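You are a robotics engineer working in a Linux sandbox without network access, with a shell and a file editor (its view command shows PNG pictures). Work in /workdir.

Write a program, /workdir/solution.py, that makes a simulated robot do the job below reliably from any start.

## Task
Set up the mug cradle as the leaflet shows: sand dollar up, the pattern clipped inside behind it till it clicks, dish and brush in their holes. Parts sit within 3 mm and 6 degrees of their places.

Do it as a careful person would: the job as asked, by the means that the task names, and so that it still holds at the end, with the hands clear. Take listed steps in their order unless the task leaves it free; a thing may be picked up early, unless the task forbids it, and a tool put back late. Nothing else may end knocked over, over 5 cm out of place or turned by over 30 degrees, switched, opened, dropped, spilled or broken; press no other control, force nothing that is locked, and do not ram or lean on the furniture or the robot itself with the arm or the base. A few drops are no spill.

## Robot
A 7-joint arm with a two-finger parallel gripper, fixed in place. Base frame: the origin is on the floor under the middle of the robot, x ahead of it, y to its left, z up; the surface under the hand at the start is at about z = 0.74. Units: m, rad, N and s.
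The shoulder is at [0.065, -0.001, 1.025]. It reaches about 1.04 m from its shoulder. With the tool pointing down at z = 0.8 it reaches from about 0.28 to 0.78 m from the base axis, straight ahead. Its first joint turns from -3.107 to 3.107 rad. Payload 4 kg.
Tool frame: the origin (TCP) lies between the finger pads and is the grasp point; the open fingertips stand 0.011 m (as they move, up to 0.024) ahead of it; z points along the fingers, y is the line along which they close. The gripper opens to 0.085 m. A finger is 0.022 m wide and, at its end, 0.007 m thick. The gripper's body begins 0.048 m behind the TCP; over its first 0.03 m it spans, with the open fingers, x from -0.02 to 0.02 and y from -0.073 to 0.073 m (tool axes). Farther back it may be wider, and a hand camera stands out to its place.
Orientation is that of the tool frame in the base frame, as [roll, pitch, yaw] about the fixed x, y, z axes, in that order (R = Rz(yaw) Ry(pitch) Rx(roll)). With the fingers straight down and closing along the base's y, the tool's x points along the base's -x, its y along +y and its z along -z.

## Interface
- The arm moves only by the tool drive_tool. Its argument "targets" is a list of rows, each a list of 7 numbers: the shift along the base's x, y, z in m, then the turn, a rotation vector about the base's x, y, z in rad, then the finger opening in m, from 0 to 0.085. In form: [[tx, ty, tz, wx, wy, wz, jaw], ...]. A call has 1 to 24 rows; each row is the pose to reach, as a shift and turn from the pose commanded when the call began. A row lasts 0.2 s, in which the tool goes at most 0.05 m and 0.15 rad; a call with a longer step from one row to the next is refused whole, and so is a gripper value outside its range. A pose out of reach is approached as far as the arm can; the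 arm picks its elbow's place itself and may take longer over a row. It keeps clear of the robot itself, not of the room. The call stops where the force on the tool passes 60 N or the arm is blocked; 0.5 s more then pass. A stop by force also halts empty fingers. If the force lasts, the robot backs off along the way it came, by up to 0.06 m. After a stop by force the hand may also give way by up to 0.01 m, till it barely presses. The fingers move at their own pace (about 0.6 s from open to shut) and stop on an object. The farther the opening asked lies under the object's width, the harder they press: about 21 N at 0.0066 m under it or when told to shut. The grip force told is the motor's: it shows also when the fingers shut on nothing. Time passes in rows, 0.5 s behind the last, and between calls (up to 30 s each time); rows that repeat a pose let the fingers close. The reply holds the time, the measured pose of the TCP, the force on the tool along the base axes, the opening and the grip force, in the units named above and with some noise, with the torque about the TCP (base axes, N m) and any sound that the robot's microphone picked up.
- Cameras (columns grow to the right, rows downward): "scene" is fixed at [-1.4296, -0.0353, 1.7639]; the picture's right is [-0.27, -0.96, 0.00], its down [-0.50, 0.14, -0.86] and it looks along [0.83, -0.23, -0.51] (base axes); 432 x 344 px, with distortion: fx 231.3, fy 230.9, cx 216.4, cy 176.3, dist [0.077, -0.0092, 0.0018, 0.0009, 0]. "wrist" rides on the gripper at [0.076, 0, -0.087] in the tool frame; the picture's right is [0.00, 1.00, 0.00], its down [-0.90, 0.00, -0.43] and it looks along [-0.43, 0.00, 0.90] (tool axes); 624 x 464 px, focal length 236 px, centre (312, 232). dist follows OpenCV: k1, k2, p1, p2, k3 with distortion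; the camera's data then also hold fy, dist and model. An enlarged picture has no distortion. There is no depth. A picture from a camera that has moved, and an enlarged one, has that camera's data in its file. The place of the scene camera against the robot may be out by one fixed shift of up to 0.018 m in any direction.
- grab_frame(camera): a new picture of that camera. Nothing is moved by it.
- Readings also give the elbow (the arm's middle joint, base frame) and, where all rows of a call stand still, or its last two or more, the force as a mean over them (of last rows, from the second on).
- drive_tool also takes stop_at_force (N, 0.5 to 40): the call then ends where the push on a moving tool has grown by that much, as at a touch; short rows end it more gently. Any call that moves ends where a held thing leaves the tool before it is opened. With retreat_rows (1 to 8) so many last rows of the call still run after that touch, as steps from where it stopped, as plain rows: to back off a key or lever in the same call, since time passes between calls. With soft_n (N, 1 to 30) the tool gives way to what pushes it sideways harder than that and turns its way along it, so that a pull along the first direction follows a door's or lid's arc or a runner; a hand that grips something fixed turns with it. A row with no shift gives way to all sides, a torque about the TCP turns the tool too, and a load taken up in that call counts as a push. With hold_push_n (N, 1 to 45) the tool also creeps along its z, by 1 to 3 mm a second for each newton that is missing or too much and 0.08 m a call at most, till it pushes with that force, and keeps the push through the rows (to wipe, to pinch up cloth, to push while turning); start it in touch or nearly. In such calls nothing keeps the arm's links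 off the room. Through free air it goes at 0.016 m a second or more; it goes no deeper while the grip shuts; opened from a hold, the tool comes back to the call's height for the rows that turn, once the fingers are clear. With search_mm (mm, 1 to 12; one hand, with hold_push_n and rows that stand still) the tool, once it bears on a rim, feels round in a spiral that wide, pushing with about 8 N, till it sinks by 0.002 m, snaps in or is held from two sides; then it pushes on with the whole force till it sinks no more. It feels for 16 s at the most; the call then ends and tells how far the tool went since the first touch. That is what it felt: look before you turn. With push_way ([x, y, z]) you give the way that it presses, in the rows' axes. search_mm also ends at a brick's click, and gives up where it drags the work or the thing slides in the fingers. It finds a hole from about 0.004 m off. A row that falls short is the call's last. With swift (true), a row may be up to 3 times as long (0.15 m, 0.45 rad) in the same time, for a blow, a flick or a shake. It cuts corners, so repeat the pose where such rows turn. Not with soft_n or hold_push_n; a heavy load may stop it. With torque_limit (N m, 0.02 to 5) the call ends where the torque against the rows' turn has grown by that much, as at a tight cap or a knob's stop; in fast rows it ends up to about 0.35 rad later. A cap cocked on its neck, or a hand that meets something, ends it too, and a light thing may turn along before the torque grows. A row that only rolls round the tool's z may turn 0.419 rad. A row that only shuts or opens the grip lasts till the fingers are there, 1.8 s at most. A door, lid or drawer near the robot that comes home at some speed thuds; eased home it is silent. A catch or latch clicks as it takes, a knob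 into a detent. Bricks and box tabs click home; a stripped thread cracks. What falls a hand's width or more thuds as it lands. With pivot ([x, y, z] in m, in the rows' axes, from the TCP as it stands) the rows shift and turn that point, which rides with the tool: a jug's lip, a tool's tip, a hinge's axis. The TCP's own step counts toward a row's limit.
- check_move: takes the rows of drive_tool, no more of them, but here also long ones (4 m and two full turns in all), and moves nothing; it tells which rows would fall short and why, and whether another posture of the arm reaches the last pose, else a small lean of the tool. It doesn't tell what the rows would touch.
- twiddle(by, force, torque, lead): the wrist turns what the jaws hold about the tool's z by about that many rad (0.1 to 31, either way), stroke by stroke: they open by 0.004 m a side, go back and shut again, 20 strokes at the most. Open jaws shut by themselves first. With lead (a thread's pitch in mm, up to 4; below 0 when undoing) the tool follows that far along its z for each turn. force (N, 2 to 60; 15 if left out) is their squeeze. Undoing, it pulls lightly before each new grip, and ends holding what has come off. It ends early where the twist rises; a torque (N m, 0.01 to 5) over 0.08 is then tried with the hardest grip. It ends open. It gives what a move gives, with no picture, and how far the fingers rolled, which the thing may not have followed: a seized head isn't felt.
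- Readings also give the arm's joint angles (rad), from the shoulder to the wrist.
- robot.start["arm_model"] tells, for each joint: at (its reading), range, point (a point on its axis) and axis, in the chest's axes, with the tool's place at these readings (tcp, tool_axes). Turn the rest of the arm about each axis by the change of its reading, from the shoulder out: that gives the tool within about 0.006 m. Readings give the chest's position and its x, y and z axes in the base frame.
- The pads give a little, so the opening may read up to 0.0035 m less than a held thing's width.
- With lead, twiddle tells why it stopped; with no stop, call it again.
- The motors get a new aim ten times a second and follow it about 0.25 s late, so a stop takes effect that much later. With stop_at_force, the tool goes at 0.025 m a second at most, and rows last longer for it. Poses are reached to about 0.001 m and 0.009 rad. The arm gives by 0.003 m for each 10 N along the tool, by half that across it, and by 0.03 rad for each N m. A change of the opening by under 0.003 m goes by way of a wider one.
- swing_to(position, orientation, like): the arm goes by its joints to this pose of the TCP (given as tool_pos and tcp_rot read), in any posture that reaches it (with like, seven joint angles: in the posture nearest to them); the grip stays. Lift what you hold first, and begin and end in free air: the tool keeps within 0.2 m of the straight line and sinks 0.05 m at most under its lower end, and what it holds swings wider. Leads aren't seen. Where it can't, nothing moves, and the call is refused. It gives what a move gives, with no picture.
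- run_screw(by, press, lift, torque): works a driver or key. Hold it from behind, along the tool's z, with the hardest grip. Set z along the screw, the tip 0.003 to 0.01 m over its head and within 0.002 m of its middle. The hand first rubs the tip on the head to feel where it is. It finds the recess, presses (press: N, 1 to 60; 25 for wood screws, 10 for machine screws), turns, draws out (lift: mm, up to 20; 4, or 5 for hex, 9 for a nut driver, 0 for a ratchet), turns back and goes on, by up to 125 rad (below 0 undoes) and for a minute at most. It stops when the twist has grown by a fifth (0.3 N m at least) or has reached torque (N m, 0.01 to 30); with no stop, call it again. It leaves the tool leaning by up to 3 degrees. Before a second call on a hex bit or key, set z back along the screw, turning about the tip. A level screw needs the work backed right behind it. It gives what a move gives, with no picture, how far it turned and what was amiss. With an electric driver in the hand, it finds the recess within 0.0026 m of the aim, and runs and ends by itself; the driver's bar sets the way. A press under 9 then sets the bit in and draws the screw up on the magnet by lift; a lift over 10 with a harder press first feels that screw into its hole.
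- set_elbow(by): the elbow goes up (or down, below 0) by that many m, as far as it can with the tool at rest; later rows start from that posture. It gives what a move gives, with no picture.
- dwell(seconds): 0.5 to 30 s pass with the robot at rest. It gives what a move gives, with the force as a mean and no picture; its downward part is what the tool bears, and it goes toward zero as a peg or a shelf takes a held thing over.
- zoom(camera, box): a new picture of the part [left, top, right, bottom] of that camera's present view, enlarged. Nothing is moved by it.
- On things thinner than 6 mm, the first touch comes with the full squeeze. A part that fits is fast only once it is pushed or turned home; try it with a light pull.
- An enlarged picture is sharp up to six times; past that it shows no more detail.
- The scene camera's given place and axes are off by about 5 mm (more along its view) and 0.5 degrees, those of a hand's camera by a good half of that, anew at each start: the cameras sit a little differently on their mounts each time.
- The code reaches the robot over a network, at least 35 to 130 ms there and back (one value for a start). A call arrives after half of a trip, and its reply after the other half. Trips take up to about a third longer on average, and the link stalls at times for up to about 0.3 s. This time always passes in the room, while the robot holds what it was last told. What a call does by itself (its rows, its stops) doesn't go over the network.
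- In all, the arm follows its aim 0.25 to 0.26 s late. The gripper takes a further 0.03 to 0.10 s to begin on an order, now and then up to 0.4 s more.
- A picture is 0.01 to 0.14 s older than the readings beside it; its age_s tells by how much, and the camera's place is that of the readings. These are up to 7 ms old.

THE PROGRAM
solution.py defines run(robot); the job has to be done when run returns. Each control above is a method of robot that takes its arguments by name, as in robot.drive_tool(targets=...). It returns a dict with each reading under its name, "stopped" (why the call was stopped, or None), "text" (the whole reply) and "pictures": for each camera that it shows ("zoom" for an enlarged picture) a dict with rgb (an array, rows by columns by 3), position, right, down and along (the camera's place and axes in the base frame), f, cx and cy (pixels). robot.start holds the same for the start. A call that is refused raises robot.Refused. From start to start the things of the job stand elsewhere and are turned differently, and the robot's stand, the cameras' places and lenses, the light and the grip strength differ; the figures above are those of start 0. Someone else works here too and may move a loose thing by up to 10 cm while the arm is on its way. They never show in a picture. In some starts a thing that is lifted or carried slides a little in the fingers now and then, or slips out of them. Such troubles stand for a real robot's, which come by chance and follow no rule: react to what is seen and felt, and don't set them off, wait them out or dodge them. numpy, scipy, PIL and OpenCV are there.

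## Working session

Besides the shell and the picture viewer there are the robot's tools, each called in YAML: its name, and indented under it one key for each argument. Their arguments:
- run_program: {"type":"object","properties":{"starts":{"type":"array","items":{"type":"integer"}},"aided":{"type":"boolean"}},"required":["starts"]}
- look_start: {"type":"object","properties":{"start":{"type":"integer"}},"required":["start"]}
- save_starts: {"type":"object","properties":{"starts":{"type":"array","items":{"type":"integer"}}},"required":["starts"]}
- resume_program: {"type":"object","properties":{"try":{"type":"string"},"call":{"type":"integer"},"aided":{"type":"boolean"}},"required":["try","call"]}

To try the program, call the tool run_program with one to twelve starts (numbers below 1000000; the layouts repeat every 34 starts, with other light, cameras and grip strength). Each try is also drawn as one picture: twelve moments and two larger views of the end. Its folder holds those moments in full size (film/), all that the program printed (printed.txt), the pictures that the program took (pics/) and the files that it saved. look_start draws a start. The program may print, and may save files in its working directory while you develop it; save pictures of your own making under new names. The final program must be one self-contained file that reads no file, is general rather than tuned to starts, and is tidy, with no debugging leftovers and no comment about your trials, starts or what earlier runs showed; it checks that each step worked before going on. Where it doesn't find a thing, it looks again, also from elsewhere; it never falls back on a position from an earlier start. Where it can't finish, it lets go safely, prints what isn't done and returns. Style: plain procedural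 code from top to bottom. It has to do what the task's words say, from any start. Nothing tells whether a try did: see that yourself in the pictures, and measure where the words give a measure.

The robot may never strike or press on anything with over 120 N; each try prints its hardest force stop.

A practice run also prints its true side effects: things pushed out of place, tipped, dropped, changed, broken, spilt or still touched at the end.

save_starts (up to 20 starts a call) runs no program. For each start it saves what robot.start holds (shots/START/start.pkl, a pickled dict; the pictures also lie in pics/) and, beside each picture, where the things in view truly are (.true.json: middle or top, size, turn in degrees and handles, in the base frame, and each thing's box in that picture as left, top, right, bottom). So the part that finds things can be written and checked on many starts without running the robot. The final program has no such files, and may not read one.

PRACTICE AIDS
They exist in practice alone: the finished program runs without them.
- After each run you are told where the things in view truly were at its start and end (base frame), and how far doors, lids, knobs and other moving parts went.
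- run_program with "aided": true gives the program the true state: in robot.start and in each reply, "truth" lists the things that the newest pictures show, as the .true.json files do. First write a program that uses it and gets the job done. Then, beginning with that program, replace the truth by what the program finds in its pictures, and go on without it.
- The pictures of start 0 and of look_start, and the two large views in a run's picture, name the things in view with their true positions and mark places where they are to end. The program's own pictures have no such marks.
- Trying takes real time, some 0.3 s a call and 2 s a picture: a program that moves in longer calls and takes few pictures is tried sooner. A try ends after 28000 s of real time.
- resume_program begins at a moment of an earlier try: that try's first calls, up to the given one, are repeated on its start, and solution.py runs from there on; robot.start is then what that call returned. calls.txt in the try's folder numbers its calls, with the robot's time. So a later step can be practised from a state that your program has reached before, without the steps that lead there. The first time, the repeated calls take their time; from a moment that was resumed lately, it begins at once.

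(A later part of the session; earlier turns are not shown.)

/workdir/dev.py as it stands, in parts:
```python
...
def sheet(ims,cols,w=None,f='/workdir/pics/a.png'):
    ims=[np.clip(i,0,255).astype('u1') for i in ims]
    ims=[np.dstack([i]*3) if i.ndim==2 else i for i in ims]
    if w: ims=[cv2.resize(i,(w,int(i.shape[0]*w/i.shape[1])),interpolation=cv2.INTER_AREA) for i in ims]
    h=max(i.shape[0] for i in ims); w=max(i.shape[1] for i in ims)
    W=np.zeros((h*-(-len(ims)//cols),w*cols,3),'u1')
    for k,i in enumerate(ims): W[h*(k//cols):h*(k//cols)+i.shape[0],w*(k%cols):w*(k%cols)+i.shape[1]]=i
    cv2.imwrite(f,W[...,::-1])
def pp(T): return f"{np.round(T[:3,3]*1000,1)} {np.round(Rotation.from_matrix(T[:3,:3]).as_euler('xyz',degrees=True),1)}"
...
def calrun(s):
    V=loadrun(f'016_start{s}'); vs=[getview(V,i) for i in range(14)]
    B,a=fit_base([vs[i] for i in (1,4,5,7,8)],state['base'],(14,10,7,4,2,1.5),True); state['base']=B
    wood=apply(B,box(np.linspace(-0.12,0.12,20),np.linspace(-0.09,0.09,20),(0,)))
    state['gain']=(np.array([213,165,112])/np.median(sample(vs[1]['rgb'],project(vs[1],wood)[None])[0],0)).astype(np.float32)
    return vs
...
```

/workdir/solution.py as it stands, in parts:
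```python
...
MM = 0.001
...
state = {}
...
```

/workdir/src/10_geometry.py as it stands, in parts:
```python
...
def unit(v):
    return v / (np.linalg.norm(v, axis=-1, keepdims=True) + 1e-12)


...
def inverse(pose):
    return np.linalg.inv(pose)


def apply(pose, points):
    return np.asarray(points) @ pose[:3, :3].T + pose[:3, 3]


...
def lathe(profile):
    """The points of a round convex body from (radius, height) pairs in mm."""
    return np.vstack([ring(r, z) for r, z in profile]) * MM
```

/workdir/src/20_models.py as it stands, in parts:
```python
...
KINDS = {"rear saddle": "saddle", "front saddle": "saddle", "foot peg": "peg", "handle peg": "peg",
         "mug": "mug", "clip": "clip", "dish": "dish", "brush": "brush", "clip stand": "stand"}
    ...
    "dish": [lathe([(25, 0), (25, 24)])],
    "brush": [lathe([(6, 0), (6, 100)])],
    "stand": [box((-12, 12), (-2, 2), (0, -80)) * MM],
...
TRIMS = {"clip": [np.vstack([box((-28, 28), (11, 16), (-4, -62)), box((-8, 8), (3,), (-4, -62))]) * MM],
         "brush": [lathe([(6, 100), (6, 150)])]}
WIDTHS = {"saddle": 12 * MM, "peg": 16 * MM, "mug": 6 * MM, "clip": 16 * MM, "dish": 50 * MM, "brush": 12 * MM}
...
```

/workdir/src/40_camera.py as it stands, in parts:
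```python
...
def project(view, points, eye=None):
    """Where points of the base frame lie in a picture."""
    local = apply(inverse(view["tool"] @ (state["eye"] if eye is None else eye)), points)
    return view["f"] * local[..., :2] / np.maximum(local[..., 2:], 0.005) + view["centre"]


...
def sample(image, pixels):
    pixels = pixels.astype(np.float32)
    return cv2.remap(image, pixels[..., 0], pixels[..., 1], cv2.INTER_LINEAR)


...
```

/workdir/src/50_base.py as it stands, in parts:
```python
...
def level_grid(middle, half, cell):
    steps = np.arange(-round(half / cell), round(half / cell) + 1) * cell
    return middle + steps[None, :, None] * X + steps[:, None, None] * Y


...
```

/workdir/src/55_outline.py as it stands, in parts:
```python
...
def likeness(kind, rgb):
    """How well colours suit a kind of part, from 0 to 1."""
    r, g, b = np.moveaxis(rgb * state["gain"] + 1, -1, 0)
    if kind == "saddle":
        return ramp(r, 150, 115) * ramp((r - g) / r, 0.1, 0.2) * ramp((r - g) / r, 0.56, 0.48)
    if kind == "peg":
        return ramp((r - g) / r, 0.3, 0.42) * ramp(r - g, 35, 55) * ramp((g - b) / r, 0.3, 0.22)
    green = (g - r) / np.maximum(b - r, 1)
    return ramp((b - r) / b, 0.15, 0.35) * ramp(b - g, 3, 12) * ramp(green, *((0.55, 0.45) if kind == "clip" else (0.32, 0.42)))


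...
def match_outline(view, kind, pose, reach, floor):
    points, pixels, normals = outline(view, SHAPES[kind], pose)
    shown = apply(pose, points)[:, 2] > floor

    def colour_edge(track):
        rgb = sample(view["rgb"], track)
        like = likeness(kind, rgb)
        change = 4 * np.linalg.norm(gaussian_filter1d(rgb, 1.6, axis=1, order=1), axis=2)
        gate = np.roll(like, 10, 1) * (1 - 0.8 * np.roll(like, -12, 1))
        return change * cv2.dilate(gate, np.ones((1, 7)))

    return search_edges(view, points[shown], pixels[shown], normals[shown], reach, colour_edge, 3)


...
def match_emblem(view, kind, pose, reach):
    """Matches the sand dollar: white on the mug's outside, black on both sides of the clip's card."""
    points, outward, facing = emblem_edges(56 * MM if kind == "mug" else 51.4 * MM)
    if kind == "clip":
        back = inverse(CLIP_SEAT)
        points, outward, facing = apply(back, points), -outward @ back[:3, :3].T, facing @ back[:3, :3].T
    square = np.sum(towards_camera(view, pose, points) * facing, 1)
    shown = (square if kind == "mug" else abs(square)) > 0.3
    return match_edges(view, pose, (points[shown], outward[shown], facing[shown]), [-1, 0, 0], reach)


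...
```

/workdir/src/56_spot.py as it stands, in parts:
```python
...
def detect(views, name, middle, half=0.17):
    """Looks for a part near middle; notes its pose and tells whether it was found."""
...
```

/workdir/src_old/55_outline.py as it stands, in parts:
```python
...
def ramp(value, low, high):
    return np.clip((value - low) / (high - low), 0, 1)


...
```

```bash
cd /workdir && cat build.sh rec.py dev.py exp9.py expc.py exp8.py t.py show.py
```

```text
#!/bin/bash
cd /workdir; cat src/[0-9]*.py "$@" rec.py > solution.py; python3 -c "import solution"

# ======== development recorder
import pickle as _pk, traceback as _tb, time as _time, sys as _sys
np.set_printoptions(precision=2,suppress=True,linewidth=200)
_LOG=[]; _VIEWS=[]; _TRUE={}; _TXT=[]
NAMES={'saddle':'notched saddle','peg':'red peg','dish':'paint dish','brush':'chubby blue brush','clip':'pattern clip','mug':'frosted glass mug'}
def pp(T): return f"{np.round(T[:3,3]*1000,1)} {np.round(Rotation.from_matrix(T[:3,:3]).as_euler('xyz',degrees=True),1)}"
def dbg(*a): _TXT.append(f"[c{len(_LOG)} v{len(_VIEWS)-1}] "+' '.join(pp(x) if isinstance(x,np.ndarray) and x.shape==(4,4) else (f'{x:.4g}' if isinstance(x,(float,np.floating)) else str(x)) for x in a))
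class _Rec:
    def __init__(s,r): s.r=r; s.start=r.start; s.Refused=r.Refused
    def __getattr__(s,n):
        f=getattr(s.r,n)
        def g(**k):
            who='/'.join(x.name for x in _tb.extract_stack()[-5:-1])
            try: r=f(**k)
            except s.Refused as e:
                _LOG.append(f'{len(_LOG)+1} {n} REFUSED {e} {who}'); dbg('REFUSED',n,e); raise
            o={a:b for a,b in k.items() if a not in('targets','like','position','orientation')}
            L=f"{len(_LOG)+1} {n[:5]} {len(k.get('targets',[]))} {o or ''} "
            if 'tool_pos' in r:
                known=('t:','tool_pos','tcp_rot','contact_force','wrist_torque','opening','grip_force','joint angles','elbow','chest','truth','joints allow')
                extra=[l for l in r['text'].split('\n') if not l.startswith(known)]
                L+=f"t{r['t']} p{r['tool_pos']} F{r['contact_force']} M{r['wrist_torque']} o{r['opening']} g{r['grip_force']} q{np.round(r['joint angles'],1)} {r['stopped'] or ''} {extra or ''}"
                snd=[l for l in extra if any(w in l for w in ('heard','left','reach','slid'))]
                if snd: dbg('   !',snd)
            elif any(w in r['text'] for w in ('sound','click','thud','heard')): dbg('   !!',r['text'][:300])
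            if r.get('truth'): _TRUE['now']=r['truth']; _TRUE.setdefault('all',[]).append((len(_LOG)+1,r['truth']))
            _LOG.append(L+' '+who); return r
        return g
_mv=make_view
def make_view(picture,tool,opening):
    _VIEWS.append(dict(png=cv2.imencode('.png',picture['rgb'])[1],pic={k:v for k,v in picture.items() if k!='rgb'},tool=tool,opening=opening,call=len(_LOG),truth=_TRUE.get('now'),who=[x.name for x in _tb.extract_stack()[-6:-2]],state=_pk.dumps({k:v for k,v in state.items() if k!='views'})))
    v=_mv(picture,tool,opening); v['id']=len(_VIEWS)-1; return v
_run=run
def run(robot):
    try: _run(_Rec(robot))
    except Exception: dbg(_tb.format_exc()); print('CRASH',_tb.format_exc()[-200:])
    finally:
        open('log.txt','w').write('\n'.join(_LOG)+'\n'); open('dbg.txt','w').write('\n'.join(_TXT)+'\n'); _pk.dump(_VIEWS,open('views.pkl','wb'))
import glob,pickle,types,time,sys,os
import numpy as np
np.set_printoptions(precision=2,suppress=True,linewidth=200)
for f in sorted(glob.glob('/workdir/src/[0-9]*.py')): exec(compile(open(f).read(),f,'exec'))
from truth import truth
def start(s):
    d=pickle.load(open(f'/workdir/shots/{s}/start.pkl','rb')); begin(types.SimpleNamespace(start=d)); return d
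def sheet(ims,cols,w=None,f='/workdir/pics/a.png'):
    ims=[np.clip(i,0,255).astype('u1') for i in ims]
    ims=[np.dstack([i]*3) if i.ndim==2 else i for i in ims]
    if w: ims=[cv2.resize(i,(w,int(i.shape[0]*w/i.shape[1])),interpolation=cv2.INTER_AREA) for i in ims]
    h=max(i.shape[0] for i in ims); w=max(i.shape[1] for i in ims)
    W=np.zeros((h*-(-len(ims)//cols),w*cols,3),'u1')
    for k,i in enumerate(ims): W[h*(k//cols):h*(k//cols)+i.shape[0],w*(k%cols):w*(k%cols)+i.shape[1]]=i
    cv2.imwrite(f,W[...,::-1])
def pp(T): return f"{np.round(T[:3,3]*1000,1)} {np.round(Rotation.from_matrix(T[:3,:3]).as_euler('xyz',degrees=True),1)}"
NAMES={'saddle':'notched saddle','peg':'red peg','dish':'paint dish','brush':'chubby blue brush','clip':'pattern clip','mug':'frosted glass mug'}
def tpose(kind,x):
    T=shift([*x['centre'][:2],x['foot_top_z'][0]])@turn(Z*x['yaw']*DEG)
    if kind=='clip': T=T@shift([0,-0.002,0.063])
    if kind=='mug': T=T@shift([0.0205,0,0])@turn(Z*np.pi)
    return T
def loadrun(D):
    if not os.path.isdir(D): D=glob.glob(f'/workdir/runs/{D}*')[0]
    return pickle.load(open(D+'/views.pkl','rb'))
def getview(V,i,setstate=True):
    r=V[i]
    if setstate: state.update(pickle.loads(r['state']))
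    v=make_view({**r['pic'],'rgb':cv2.imdecode(r['png'],1)},r['tool'],r['opening']); v['truth']=r['truth']; v['id']=i; return v
def draw(v,kind,pose,col=(0,255,0),im=None):
    im=v['rgb'].copy() if im is None else im
    for p in outline(v,SHAPES[kind],pose)[1]: cv2.circle(im,(int(p[0]*8),int(p[1]*8)),4,col,-1,shift=3)
    return im
def calrun(s):
    V=loadrun(f'016_start{s}'); vs=[getview(V,i) for i in range(14)]
    B,a=fit_base([vs[i] for i in (1,4,5,7,8)],state['base'],(14,10,7,4,2,1.5),True); state['base']=B
    wood=apply(B,box(np.linspace(-0.12,0.12,20),np.linspace(-0.09,0.09,20),(0,)))
    state['gain']=(np.array([213,165,112])/np.median(sample(vs[1]['rgb'],project(vs[1],wood)[None])[0],0)).astype(np.float32)
    return vs
def dbg(*a): print('   ',' '.join(pp(x) if isinstance(x,np.ndarray) and x.shape==(4,4) else (f'{x:.3g}' if isinstance(x,(float,np.floating)) else str(x)) for x in a))
def view_from(robot,place,target,rolls):
    opts=[]
    sight=frame(state['eye'][:3,3],[-0.1,0,1],X)
    for k,pull in enumerate((0,0.04,0.08,0.12,0.18)):
        p=place-heading(bearing(place))*pull
        for j,roll in enumerate(rolls):
            tool=frame(p,target-p,heading(bearing(place)+roll*DEG))@inverse(sight)
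            if clearance(tool,WIDE,obstacles())>0.02: opts+=[(effort(q,state['joints'])+0.4*k+0.3*j,tool,q) for q in postures(tool)]
    _,tool,q=min(opts,key=lambda o:o[0]); travel(robot,tool,q); a=state['tool']; note(robot.dwell(seconds=0.5)); dbg('settle',(inverse(tool)@a)[:3,3]*1e3,(inverse(tool)@state['tool'])[:3,3]*1e3,state['joints'],q)
def run(robot):
    begin(robot)
    t=robot.start['truth']; t=t['things'] if isinstance(t,dict) else t
    if not any(x['name']=='cradle base' for x in t): return
    b=[x for x in t if x['name']=='cradle base'][0]; B=shift([*b['centre'][:2],0.76])@turn(Z*b['yaw']*DEG); m=B[:3,3]
    state.update(base=B,back=heading(bearing(m))); side=np.cross(Z,state['back'])
    view_from(robot,m+Z*0.48,m,[0]); snap(robot); T=[t for t in ALL.values() if any(x['centre']==b['centre'] for x in t)][0]; T=T+[x for x in _TRUE['now'] if x['name'] not in [y['name'] for y in T]]; snap(robot,base_corners(B))
    boards=[np.array([*x['centre'][:2],0.76]) for n in ('cradle parts board','mug board') for x in T if x['name']==n]
    boards=[m+side*0.31,m-side*0.31]
    area=box((-.17,.17),(-.17,.17),(0,.1))
    for c in boards: snap(robot,c+area)
    _TRUE['now']=T; L={k:[tpose(k,x) for x in tr(k)] for k in NAMES}; dbg(T)
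    for n,k in KINDS.items():
        if L[k]: state['seen'][n]=L[k].pop(0)
    S=state['seen']
    view_from(robot,m+side*0.14+Z*0.27,m,[-80,-60]); snap(robot,base_corners(B))
    view_from(robot,boards[0]+Z*0.36,boards[0],[0]); snap(robot,base_corners(B)); snap(robot,boards[0]+area)
    view_from(robot,m-side*0.14+Z*0.27,m,[80,60]); snap(robot,base_corners(B))
    view_from(robot,boards[1]+Z*0.36,boards[1],[0]); snap(robot,base_corners(B)); snap(robot,boards[1]+area)
    c=apply(S['mug'],Z*0.09); view_from(robot,c+Z*0.22,c,[0,30,-30]); snap(robot,c+ring(0.11,0))
    C=S['clip'] if 'clip' in S else tpose('clip',tr('clip')[0]); c=C[:3,3]; pts=apply(C,box((-.04,.04),(-.04,.04),(-.075,.025)))
    for az,sl in ((0,20),(70,40),(-70,40)):
        try: view_from(robot,c-0.2*slanted(bearing(c)+az*DEG,sl*DEG),c-Z*0.02,[0,40,-40,80,-80]); snap(robot,pts)
        except ValueError: dbg('no view',az)
    dbg(tr('clip'),tr('mug'))
    if b['yaw']==-150:
        view_from(robot,m+Z*0.4,m,[0]); P=state['aim']
        r=move(robot,shift(state['back']*0.4+Z*0.1)@P); dbg(r['stopped'],r['text'][-600:],state['tool'],state['aim'])
        r=move(robot,P); dbg(r['stopped'],state['tool'],P)
ALL={0: [{'name': 'cradle base', 'centre': [0.327, 0.411, 0.75], 'yaw': -150.0, 'foot_top_z': [0.74, 0.76]}, {'name': 'cradle parts board', 'centre': [0.091, 0.634, 0.749], 'yaw': -54.0, 'foot_top_z': [0.74, 0.758]}, {'name': 'frosted glass mug', 'centre': [0.489, 0.233, 0.805], 'yaw': -25.0, 'foot_top_z': [0.758, 0.852]}, {'name': 'notched saddle', 'centre': [0.049, 0.691, 0.779], 'yaw': -54.0, 'foot_top_z': [0.746, 0.813]}, {'name': 'notched saddle', 'centre': [0.085, 0.642, 0.779], 'yaw': -54.0, 'foot_top_z': [0.746, 0.813]}, {'name': 'paint dish', 'centre': [0.451, 0.126, 0.77], 'yaw': -45.0, 'foot_top_z':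 [0.758, 0.782]}, {'name': 'red peg', 'centre': [0.081, 0.546, 0.787], 'yaw': -54.0, 'foot_top_z': [0.746, 0.829]}, {'name': 'red peg', 'centre': [0.178, 0.618, 0.787], 'yaw': -54.0, 'foot_top_z': [0.746, 0.829]}], 6: [{'name': 'chubby blue brush', 'centre': [0.577, 0.063, 0.821], 'yaw': -45.0, 'foot_top_z': [0.746, 0.896]}, {'name': 'cradle base', 'centre': [0.387, 0.416, 0.75], 'yaw': -45.0, 'foot_top_z': [0.74, 0.76]}, {'name': 'cradle parts board', 'centre': [0.154, 0.611, 0.749], 'yaw': -52.0, 'foot_top_z': [0.74, 0.758]}, {'name': 'frosted glass mug', 'centre': [0.549, 0.231, 0.805], 'yaw': -25.0, 'foot_top_z': [0.758, 0.852]}, {'name': 'mug board', 'centre': [0.574, 0.187, 0.789], 'yaw': -45.0, 'foot_top_z': [0.74, 0.838]}, {'name': 'notched saddle', 'centre': [0.111, 0.666, 0.779], 'yaw': -52.0, 'foot_top_z': [0.746, 0.813]}, {'name': 'notched saddle', 'centre': [0.148, 0.619, 0.779], 'yaw': -52.0, 'foot_top_z': [0.746, 0.813]}, {'name': 'paint dish', 'centre': [0.51, 0.124, 0.77], 'yaw': -45.0, 'foot_top_z': [0.758, 0.782]}, {'name': 'pattern clip', 'centre': [0.703, 0.209, 0.816], 'yaw': -45.0, 'foot_top_z': [0.775, 0.857]}, {'name': 'red peg', 'centre': [0.147, 0.522, 0.787], 'yaw': -52.0, 'foot_top_z': [0.746, 0.829]}, {'name': 'red peg', 'centre': [0.242, 0.596, 0.787], 'yaw': -52.0, 'foot_top_z': [0.746, 0.829]}], 7: [{'name': 'chubby blue brush', 'centre': [0.428, -0.207, 0.821], 'yaw': -97.0, 'foot_top_z': [0.746, 0.896]}, {'name': 'cradle base', 'centre': [0.434, 0.195, 0.75], 'yaw': -92.0, 'foot_top_z': [0.74, 0.76]}, {'name': 'frosted glass mug', 'centre': [0.543, -0.081, 0.805], 'yaw': -77.0, 'foot_top_z': [0.758, 0.852]}, {'name': 'mug board', 'centre': [0.524, -0.128, 0.789], 'yaw': -97.0, 'foot_top_z': [0.74, 0.838]}, {'name': 'notched saddle', 'centre':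 [0.495, 0.53, 0.779], 'yaw': -99.0, 'foot_top_z': [0.746, 0.813]}, {'name': 'notched saddle', 'centre': [0.504, 0.589, 0.779], 'yaw': -99.0, 'foot_top_z': [0.746, 0.813]}, {'name': 'paint dish', 'centre': [0.434, -0.117, 0.77], 'yaw': -97.0, 'foot_top_z': [0.758, 0.782]}, {'name': 'pattern clip', 'centre': [0.603, -0.228, 0.798], 'yaw': 97.0, 'foot_top_z': [0.757, 0.838]}, {'name': 'red peg', 'centre': [0.425, 0.465, 0.787], 'yaw': -99.0, 'foot_top_z': [0.746, 0.829]}, {'name': 'red peg', 'centre': [0.543, 0.447, 0.787], 'yaw': -99.0, 'foot_top_z': [0.746, 0.829]}], 10: [{'name': 'chubby blue brush', 'centre': [0.533, 0.096, 0.821], 'yaw': -47.0, 'foot_top_z': [0.746, 0.896]}, {'name': 'cradle base', 'centre': [0.317, 0.416, 0.75], 'yaw': -45.0, 'foot_top_z': [0.74, 0.76]}, {'name': 'frosted glass mug', 'centre': [0.511, 0.264, 0.805], 'yaw': -27.0, 'foot_top_z': [0.758, 0.852]}, {'name': 'leaflet', 'centre': [0.542, 0.612, 0.873], 'yaw': -46.0, 'foot_top_z': [0.74, 1.005]}, {'name': 'mug board', 'centre': [0.535, 0.22, 0.789], 'yaw': -47.0, 'foot_top_z': [0.74, 0.838]}, {'name': 'notched saddle', 'centre': [0.014, 0.696, 0.779], 'yaw': -50.0, 'foot_top_z': [0.746, 0.813]}, {'name': 'notched saddle', 'centre': [0.052, 0.65, 0.779], 'yaw': -50.0, 'foot_top_z': [0.746, 0.813]}, {'name': 'paint dish', 'centre': [0.468, 0.158, 0.77], 'yaw': -47.0, 'foot_top_z': [0.758, 0.782]}, {'name': 'pattern clip', 'centre': [0.676, 0.243, 0.798], 'yaw': -46.0, 'foot_top_z': [0.757, 0.838]}, {'name': 'red peg', 'centre': [0.054, 0.554, 0.787], 'yaw': -50.0, 'foot_top_z': [0.746, 0.829]}, {'name': 'red peg', 'centre': [0.147, 0.631, 0.787], 'yaw': -50.0, 'foot_top_z': [0.746, 0.829]}], 11: [{'name': 'chubby blue brush', 'centre': [0.491, 0.109, 0.821], 'yaw': -46.0, 'foot_top_z': [0.746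, 0.896]}, {'name': 'cradle base', 'centre': [0.252, 0.431, 0.75], 'yaw': 70.0, 'foot_top_z': [0.74, 0.76]}, {'name': 'cradle parts board', 'centre': [0.031, 0.673, 0.749], 'yaw': -36.0, 'foot_top_z': [0.74, 0.758]}, {'name': 'frosted glass mug', 'centre': [0.465, 0.278, 0.805], 'yaw': -26.0, 'foot_top_z': [0.758, 0.852]}, {'name': 'notched saddle', 'centre': [-0.026, 0.714, 0.779], 'yaw': -36.0, 'foot_top_z': [0.746, 0.813]}, {'name': 'notched saddle', 'centre': [0.022, 0.679, 0.779], 'yaw': -36.0, 'foot_top_z': [0.746, 0.813]}, {'name': 'paint dish', 'centre': [0.425, 0.171, 0.77], 'yaw': -46.0, 'foot_top_z': [0.758, 0.782]}, {'name': 'pattern clip', 'centre': [0.619, 0.254, 0.816], 'yaw': -46.0, 'foot_top_z': [0.775, 0.857]}, {'name': 'red peg', 'centre': [0.048, 0.586, 0.787], 'yaw': -36.0, 'foot_top_z': [0.746, 0.829]}, {'name': 'red peg', 'centre': [0.118, 0.684, 0.787], 'yaw': -36.0, 'foot_top_z': [0.746, 0.829]}], 24: [{'name': 'chubby blue brush', 'centre': [0.608, 0.098, 0.821], 'yaw': -51.0, 'foot_top_z': [0.746, 0.896]}, {'name': 'cradle base', 'centre': [0.39, 0.422, 0.75], 'yaw': -127.0, 'foot_top_z': [0.74, 0.76]}, {'name': 'cradle parts board', 'centre': [0.175, 0.675, 0.749], 'yaw': -51.0, 'foot_top_z': [0.74, 0.758]}, {'name': 'frosted glass mug', 'centre': [0.602, 0.298, 0.805], 'yaw': -67.0, 'foot_top_z': [0.758, 0.852]}, {'name': 'notched saddle', 'centre': [0.131, 0.73, 0.779], 'yaw': -51.0, 'foot_top_z': [0.746, 0.813]}, {'name': 'notched saddle', 'centre': [0.169, 0.683, 0.779], 'yaw': -51.0, 'foot_top_z': [0.746, 0.813]}, {'name': 'paint dish', 'centre': [0.547, 0.165, 0.77], 'yaw': -51.0, 'foot_top_z': [0.758, 0.782]}, {'name': 'pattern clip', 'centre': [0.748, 0.231, 0.816], 'yaw': -51.0, 'foot_top_z': [0.775, 0.857]}, {'name': 'red peg', 'centre':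 [0.17, 0.587, 0.787], 'yaw': -51.0, 'foot_top_z': [0.746, 0.829]}, {'name': 'red peg', 'centre': [0.263, 0.663, 0.787], 'yaw': -51.0, 'foot_top_z': [0.746, 0.829]}]}
def tpose(kind,x):
    T=shift([*x['centre'][:2],x['foot_top_z'][0]])@turn(Z*x['yaw']*DEG)
    if kind=='clip': T=T@shift([0,-0.002,0.063])
    if kind=='mug': T=T@shift([0.0205,0,0])@turn(Z*np.pi)
    return T
def tr(kind):
    t=_TRUE['now']; t=t['things'] if isinstance(t,dict) else t
    return [x for x in t if x['name']==NAMES[kind]]
def goto(robot,T):
    q=min(postures(T),key=lambda q:effort(q,state['joints'])); travel(robot,T,q)
def resume(robot):
    robot.start={**START1,**robot.start,'pictures':{}}; begin(robot)
    state['eye']=frame([0.076,0,-0.087],[-.4307,0,.9025],Y)@nudge(np.array([0.5,0.2,-2.7,1.8,1.6,0.5])/1000)
    state.update(base=shift([.4679,.070,.7597])@turn(Z*-89.95*DEG),back=X,gain=np.float32([.96,.95,.89])); B=state['base']
    for n,s in zip(('rear saddle','front saddle'),SLOTS): state['seen'][n]=B@shift(s-Z*.01)
    for n in ('foot peg','handle peg'): state['seen'][n]=B@shift(HOLES[n][0]-Z*.01)
    state['seen'].update(brush=shift([.363,-.32,.746]),dish=shift([.358,-.23,.758]),clip=shift([.5525,-.305,.8385])@turn(-Z*90*DEG)@turn(-X*6*DEG))
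def rim_grip(phi,beta,flip):
    e=heading(phi); t=np.cross(e,Z); u=Z*np.cos(TAPER)+e*np.sin(TAPER)
    z=-(u*np.cos(beta)+t*np.sin(beta)); x=flip*(u*np.sin(beta)-t*np.cos(beta))
    d0=0.011*(np.cos(beta)-abs(np.sin(beta)))
    return frame(e*RIM_RADIUS+Z*MUG_HEIGHT-u*d0+t*0.0065*np.sin(beta),z,x)
def clip_grip(beta,flip):
    z=Y*np.sin(beta)-Z*np.cos(beta); up=Y*np.cos(beta)+Z*np.sin(beta)
    low=np.array([0,-0.003,0.002])
    return frame(low+up*0.011-z*fingertip(0.016),z,flip*up)
START1={'arm_model': {'at': [-0.05219, 0.39043, 0.65851, 1.42384, -0.23824, 1.40726, -2.42845], 'range': [[-3.05433, 3.05433], [-2.19911, 2.19911], [-3.05433, 3.05433], [0.03491, 2.53073], [-3.05433, 3.05433], [-2.04204, 2.04204], [-3.05433, 3.05433]], 'point': [[0.06, 0.0, -0.1284], [0.0597, -0.0054, 0.0], [0.1394, -0.0159, 0.1945], [0.2232, -0.0152, 0.3876], [0.3827, -0.1449, 0.3523], [0.4619, -0.2131, 0.335], [0.462, -0.213, 0.1676]], 'axis': [[0.0, 0.0, 1.0], [0.0522, 0.9986, 0.0], [-0.3801, 0.0199, -0.9247], [0.6064, 0.7603, -0.2329], [-0.7466, 0.6452, 0.1624], [0.6539, 0.7566, -0.0001], [-0.0003, 0.0003, 1.0]], 'slides': [False, False, False, False, False, False, False], 'tcp': [0.4621, -0.2131, 0.0255], 'tool_axes': [[-1.0, -0.0005, -0.0003], [-0.0005, 1.0, -0.0003], [0.0003, -0.0003, -1.0]]}}
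def tt(): return [(x['name'][:3],x['centre'],x['tilt']) for x in _TRUE['now'] if x['name'][:3] in('pat','fro') or x['name']=='cradle base' or (x['tilt'] and x['name'][:3] in ('red','not'))]
def run(robot):
    resume(robot); B=state['base']; state['seen'].pop('clip'); goal=B@frame([-.0825,-.012,.0727],[np.cos(7*DEG),0,np.sin(7*DEG)],Y)@shift([0,-.0004,-.0007]); state['seen']['mug']=goal
    C=shift([.5533,-.3047,.8384])@turn(-Z*90*DEG)@turn(-X*5.7*DEG); G=clip_grip(40*DEG,1); state['jaw']=0.04
    goto(robot,C@G@shift(-Z*0.06))
    move(robot,C@G,0.015); set_jaw(robot,0); state['grip']=inverse(state['tool'])@C; state['held']='clip'
    move(robot,shift(Z*0.015)@state['tool'],0.005); move(robot,shift(Z*0.07)@state['tool'],0.03)
    K=goal@shift([0,RIM_RADIUS,MUG_HEIGHT])@turn(Z*np.pi); G=turn(X*3*DEG)@inverse(state['grip'])
    goto(robot,K@shift([0,0.003,0.08])@G)
    move(robot,K@shift([0,0.0,0.016])@G,0.015)
    move(robot,K@shift([0,0.0,0.004])@G,0.003)
    G=inverse(state['grip']); P=state['tool']; y=0
    for z in range(2,-34,-2):
        Q=K@shift([0,y*MM,z*MM])@G
        r=note(robot.drive_tool(targets=[np.r_[Q[:3,3]-P[:3,3],rotvec_of(Q@inverse(P)),0].tolist()]*4)); P=Q
        F=K[:3,:3].T@r['mean force']
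        if z%4==0: snap(robot)
        dbg(z,y,inverse(K)@state['tool']@state['grip'],F,r['wrist_torque'],r.get('heard'),tt() if z%4==0 else '')
        y+=np.clip((min(1.6*F[2]+7,24)+F[1])/5,-1.5,1.5)
        if F[2]>20 or r.get('heard'): break
    robot.grab_frame(camera='scene'); dbg(tt()); snap(robot); dbg(tt())
    move(robot,K@shift([0,0,-0.004])@G,0.004); snap(robot); dbg(state['force'],tt())
    move(robot,shift(Z*0.006)@K@shift([0,0,0.003])@G,0.003); snap(robot); dbg(state['force'],tt())
    move(robot,shift(Z*0.002)@K@G,0.003); move(robot,shift(-Z*0.004)@K@G,0.001,stop_at_force=3); dbg(state['force'])
    set_jaw(robot,0.035); move(robot,state['tool']@shift(-Z*0.08),0.02); state['held']=None
    look_from(robot,apply(goal,Z*0.04),0.22,[B[:3,:3]@[0.3,0.3,-1]]); snap(robot); dbg(tt(),tr('peg'),tr('saddle'))
from dev import *
for s in (0,6,7,10,11,24):
    vs=calrun(s); T=state['seen']; state['seen']={}; print(s)
    for n in STEPS:
        k=KINDS[n]; c=np.mean([T[m][:3,3] for m in (STEPS[:4] if n in STEPS[:4] else STEPS[4:])],0); t=time.time()
        ok=detect([vs[2],vs[6]] if n in STEPS[:4] else [vs[3],vs[9]],n,c)
        if ok: print(n,pp(min((inverse(T[m])@state['seen'][n] for m in T if KINDS[m]==k),key=lambda d:np.linalg.norm(d[:3,3]))),round(time.time()-t,1))
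        else: print(n,'NOT FOUND')
from dev import *
V=loadrun(sys.argv[1]); ims=[]
for i in sys.argv[4:]:
    im=cv2.imdecode(V[int(i)]['png'],1); cv2.putText(im,i,(5,25),0,0.9,(255,0,255),2); ims.append(im)
sheet(ims,int(sys.argv[2]),int(sys.argv[3]))
```

```bash
cd /workdir && python3 show.py 016_start6 3 560 0 2 3 9 10 12 && cat truth.py && nproc && free -g
```

```text
import json,pickle
def truth(s):
    seen={}
    for c in ('scene','wrist'):
        t=json.load(open(f'/workdir/shots/{s}/pics/000_{c}.true.json'))
        for x in t['things']:
            seen[(x['name'],tuple(x['centre']))]=x
    out={}
    for k,x in sorted(seen.items()): out.setdefault(x['name'],[]).append(x)
    return out
2
               total        used        free      shared  buff/cache   available
Mem:               3           0           3           0           0           3
Swap:              0           0           0
```

View /workdir/pics/a.png

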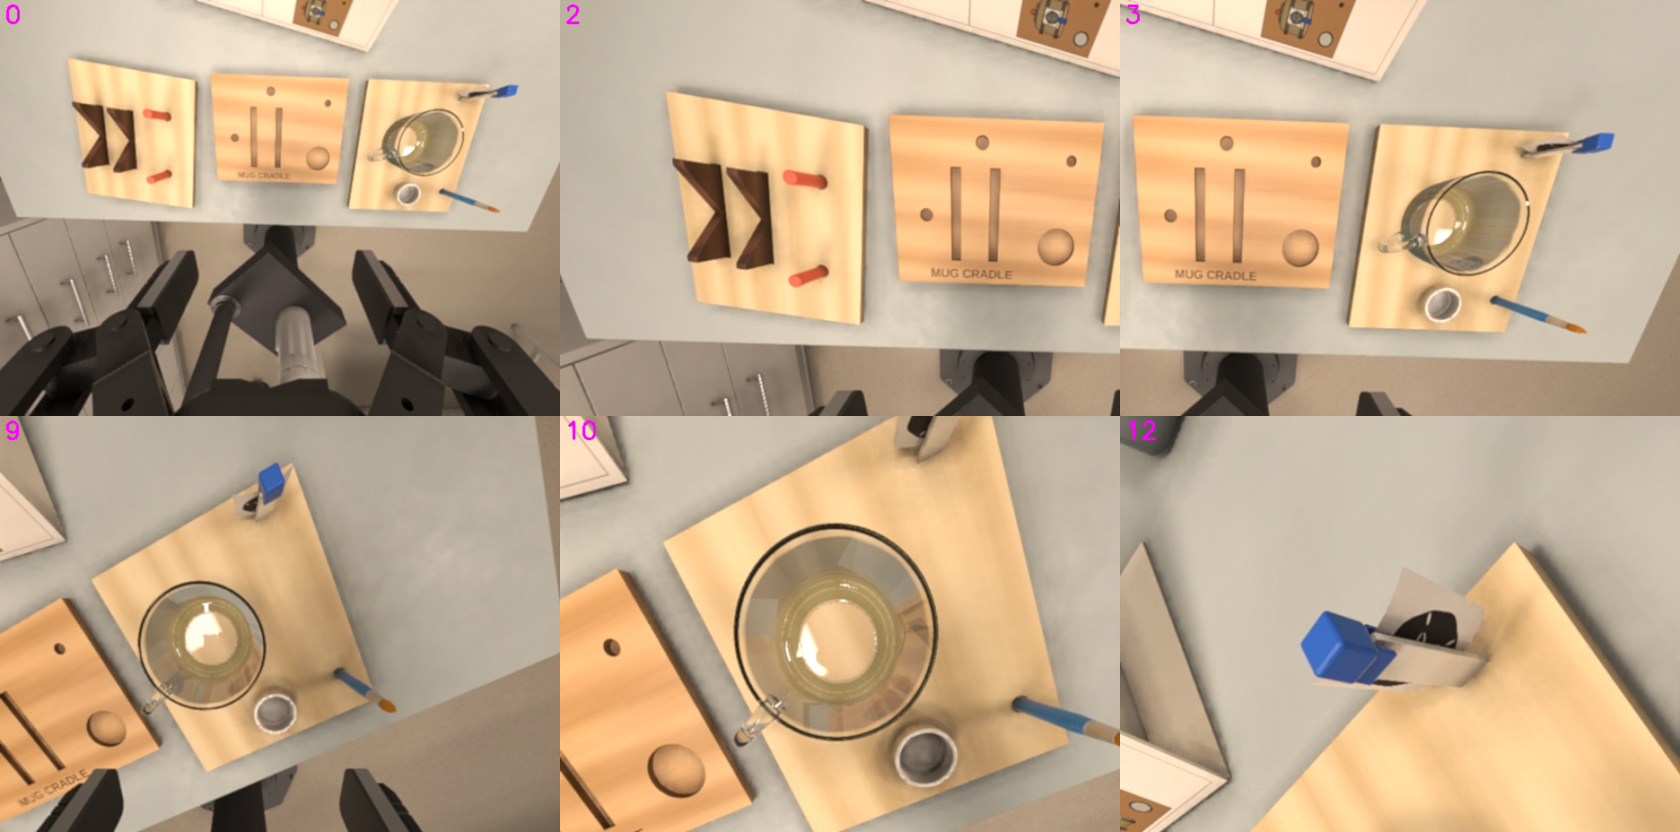

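```bash
cd /workdir && cat > t2.py <<'E'
from dev import *
ims=[]
for s in (0,6,7,10,11,24):
    vs=calrun(s); T=state['seen']['brush']
    for i in (3,9,10):
        v=vs[i]; c=(v['tool']@state['eye'])[:3,3]; a=unit(np.cross(Z,T[:3,3]-c))
        g=T[:3,3]+np.arange(160,0,-0.4)[:,None,None]*MM*Z+np.arange(-14,14,0.4)[None,:,None]*MM*a
        im=sample(v['rgb'],project(v,g)); l=likeness('brush',im)
        for z in range(0,160,20): im[int((160-z)/0.4)-1,:8]=(255,0,0)
        for x in (-6,6): im[::10,int((14+x)/.4)]=(0,255,0)
        ims.append(np.vstack([im,np.dstack([l*255]*3)]))
        if i==9: print(s,(im[[150,175,200,250,300,340],35]*state['gain']).round().astype(int).tolist())
sheet(ims,18)
E
python3 t2.py
```

```text
0 [[130, 114, 87], [53, 80, 97], [54, 79, 96], [57, 79, 93], [60, 76, 87], [60, 72, 76]]
6 [[123, 107, 80], [59, 76, 88], [55, 76, 91], [57, 76, 89], [61, 79, 90], [61, 72, 80]]
7 [[133, 115, 84], [53, 79, 94], [51, 78, 92], [53, 77, 91], [54, 75, 85], [54, 68, 74]]
10 [[130, 112, 82], [56, 75, 89], [56, 78, 92], [59, 80, 92], [62, 78, 89], [59, 70, 74]]
11 [[132, 113, 84], [52, 76, 93], [51, 77, 95], [53, 75, 90], [57, 75, 87], [57, 69, 75]]
24 [[139, 116, 79], [81, 89, 91], [71, 88, 97], [74, 87, 95], [78, 90, 95], [77, 84, 85]]
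```

View /workdir/pics/a.png

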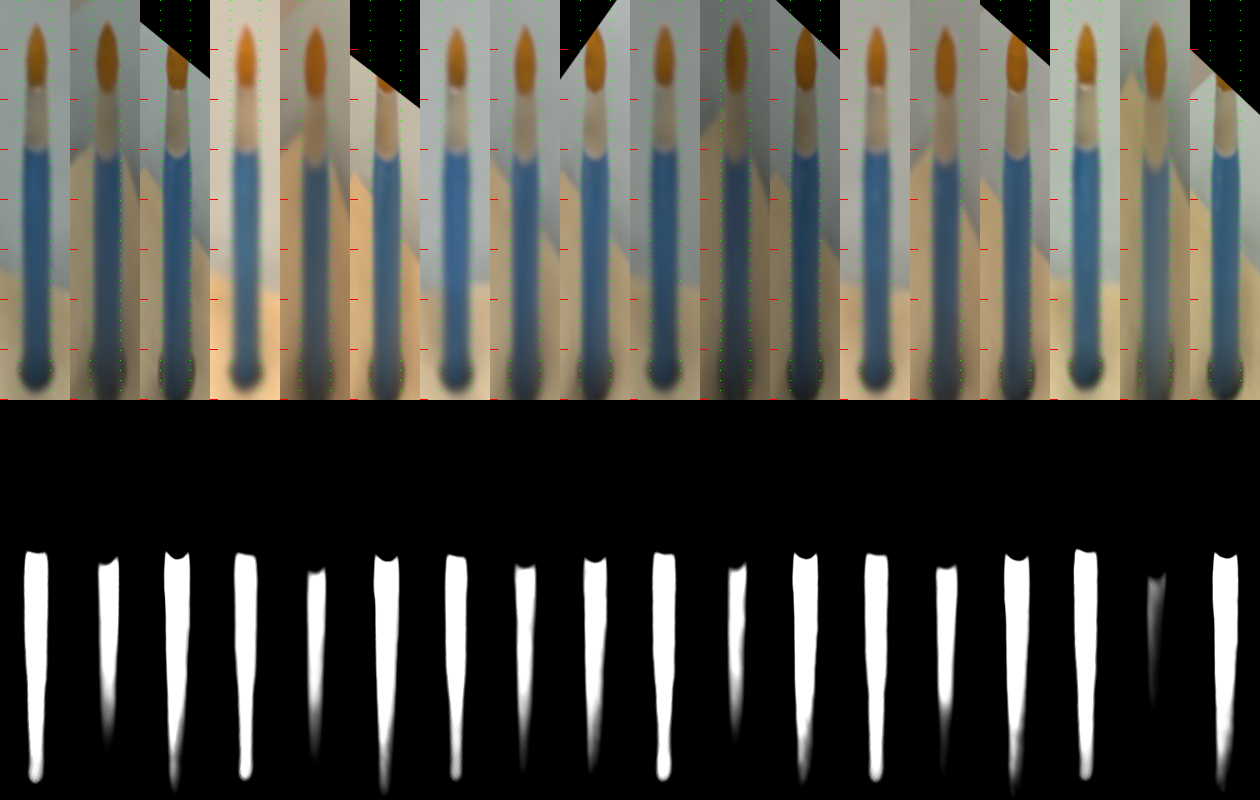

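```bash
cd /workdir && python3 - <<'E'
import re
def sub(f,a,b):
    s=open(f).read(); assert a in s,(f,a); open(f,'w').write(s.replace(a,b))
sub('src/20_models.py','"brush": [lathe([(6, 0), (6, 100)])],','"brush": [lathe([(6, 0), (6, 85), (5.5, 102)]), lathe([(4, 124), (4.7, 133), (3.6, 142), (0.6, 150)])],')
sub('src/20_models.py','"brush": [lathe([(6, 100), (6, 150)])]}','"brush": [lathe([(5.4, 102), (4.4, 124)])]}')
sub('src/55_outline.py','''    return ramp((b - r) / b, 0.15, 0.35) * ramp(b - g, 3, 12) * ramp(green, *((0.55, 0.45) if kind == "clip" else (0.32, 0.42)))
''','''    if kind == "clip":
        return ramp((b - r) / b, 0.15, 0.35) * ramp(b - g, 3, 12) * ramp(green, 0.55, 0.45)
    handle = ramp((b - r) / b, 0.04 + r / 1500, 0.08 + r / 600) * ramp(b - g, -3, 4) * ramp(green, 0.32, 0.42)
    return np.maximum(handle, ramp((r - b) / r, 0.62, 0.74) * ramp((g - b) / r, 0.22, 0.3))
''')
sub('src/55_outline.py','''    shown = apply(pose, points)[:, 2] > floor

''','''    shown = apply(pose, points)[:, 2] > floor
    if kind == "brush":
        shown &= abs(points[:, 2] - 113 * MM) > 13 * MM

''')
E
cat > t.py <<'E'
from dev import *
ims=[]
for s in (0,6,7,10,11,24):
    vs=calrun(s); T=state['seen']; state['seen']={}; print(s)
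    for n,ids,h in (('brush',(3,9),.17),('mug',(3,9,10),.04),('clip',(11,12,13),.04)):
        k=KINDS[n]; c=T[n][:3,3]; t=time.time()
        ok=detect([vs[i] for i in ids],n,c,h)
        if ok: print(n,pp(inverse(T[n])@state['seen'][n]),round(time.time()-t,1))
        else: print(n,'NOT FOUND')
    M=state['seen']['mug']; g=apply(M,level_grid(np.array([0.07,0,0.08]),0.035,0.00025)); im=sample(vs[10]['rgb'],project(vs[10],g)); im[140,::4]=(0,255,0); ims.append(im)
sheet(ims,6)
E
python3 t.py
```

```text
0
    detect brush 0.59 [519.9  63.9 758. ] [0. 0. 0.] [518.5  65.3 747.1] [-0.2  0.1 -0. ] 0.767
brush [ 0.9 -0.1  1.1] [-0.2  0.1 45. ] 0.4
    detect mug 0.832 [507.6 224.3 758. ] [0. 0. 0.] [507.9 225.  757.8] [  0.   0. 155.] 0.916
mug [-0.  -0.7 -0.2] [0. 0. 0.] 0.1
    detect clip 0.913 [644.6 210.7 838.2] [-5.7  0.   0. ] [642.6 210.9 838. ] [ -5.8  -0.  -44.8] 0.801
clip [-0.2  0.3 -0. ] [-5.8 -0.   0.2] 0.6
6
    detect brush 0.527 [578.9  64.9 758. ] [0. 0. 0.] [577.1  62.3 745.2] [-0.4  0.  -0. ] 0.925
brush [ 0.6 -0.4 -0.8] [-0.4  0.  45. ] 0.3
    detect mug 0.838 [567.6 222.3 758. ] [0. 0. 0.] [567.6 222.8 758. ] [ -0.    0.1 154.5] 0.919
mug [ 0.1 -0.4 -0. ] [-0.   0.1 -0.5] 0.0
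    detect clip 0.881 [703.6 207.7 838.2] [-5.7  0.   0. ] [701.7 207.9 838. ] [ -5.8   0.  -45.2] 0.776
clip [-0.1  0.3  0. ] [-5.8  0.  -0.2] 0.6
7
    detect brush 0.653 [ 427.9 -207.1  758. ] [0. 0. 0.] [ 427.6 -206.4  762.6] [0.4 0.9 0. ] 0.405
    detect brush 0.572 [ 427.9 -207.1  746. ] [0. 0. 0.] [ 428.1 -206.7  745. ] [0.  0.1 0. ] 0.936
brush [-0.4  0.1 -1. ] [ 0.   0.1 97. ] 0.3
    detect mug 0.744 [ 547.6 -101.   758. ] [0. 0. 0.] [ 547.3 -100.4  757.5] [  0.    0.1 103. ] 0.844
mug [ 0.7  0.2 -0.5] [0.  0.1 0. ] 0.1
    detect clip 0.935 [ 609.  -226.6  819.4] [2. 0. 0.] [ 608.5 -226.9  819.3] [ 2.2  0.2 97.3] 0.861
clip [ 0.5 -3.6 -0.7] [2.2 0.2 0.3] 0.6
10
    detect brush 0.503 [534.9  95.9 758. ] [0. 0. 0.] [533.4  94.  745.4] [-0.5 -0.1  0. ] 0.92
brush [ 1.7 -1.1 -0.6] [-0.5 -0.1 47. ] 0.3
    detect mug 0.815 [529.3 254.7 758. ] [0. 0. 0.] [528.8 255.1 757.7] [ -0.    0.  152.5] 0.928
mug [ 0.7 -0.2 -0.3] [-0.   0.  -0.5] 0.1
    detect clip 0.751 [672.6 242.8 819.4] [2. 0. 0.] [672.6 239.8 819.1] [  2.4  -0.3 -46.6] 0.607
clip [-0.  -2.7 -0.9] [ 2.4 -0.3 -0.6] 0.7
11
    detect brush 0.564 [492.9 108.9 746. ] [0. 0. 0.] [491.1 109.3 745.1] [-0.1  0.1 -0. ] 0.944
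brush [-0.1  0.2 -0.9] [-0.1  0.1 46. ] 0.3
    detect mug 0.905 [483.4 269.  758. ] [0. 0. 0.] [483.7 268.9 757.7] [ -0.    0.1 154. ] 0.93
mug [-0.3 -0.1 -0.3] [-0.   0.1 -0. ] 0.1
    detect clip 0.907 [619.6 252.7 838.2] [-5.7  0.   0. ] [617.7 252.8 838.1] [ -5.9   0.2 -45.5] 0.783
clip [-0.1  0.3  0.1] [-5.9  0.2  0.5] 0.6
24
    detect brush 0.335 [609.9  97.9 758. ] [0. 0. 0.] [609.   96.9 747.1] [-0.7 -0.4  0. ] 0.856
brush [1.5 0.1 1.1] [-0.7 -0.4 51. ] 0.3
    detect mug 0.835 [610.  279.1 758. ] [0. 0. 0.] [610.6 279.1 758.1] [  0.    0.  113.5] 0.945
mug [-0.2 -0.5  0.1] [0.  0.  0.5] 0.1
    detect clip 0.904 [748.4 229.9 838.2] [-5.7  0.   0. ] [746.6 229.7 837.9] [ -5.9  -0.1 -51.2] 0.762
clip [ 0.1  0.1 -0.1] [-5.9 -0.1 -0.2] 0.6
```

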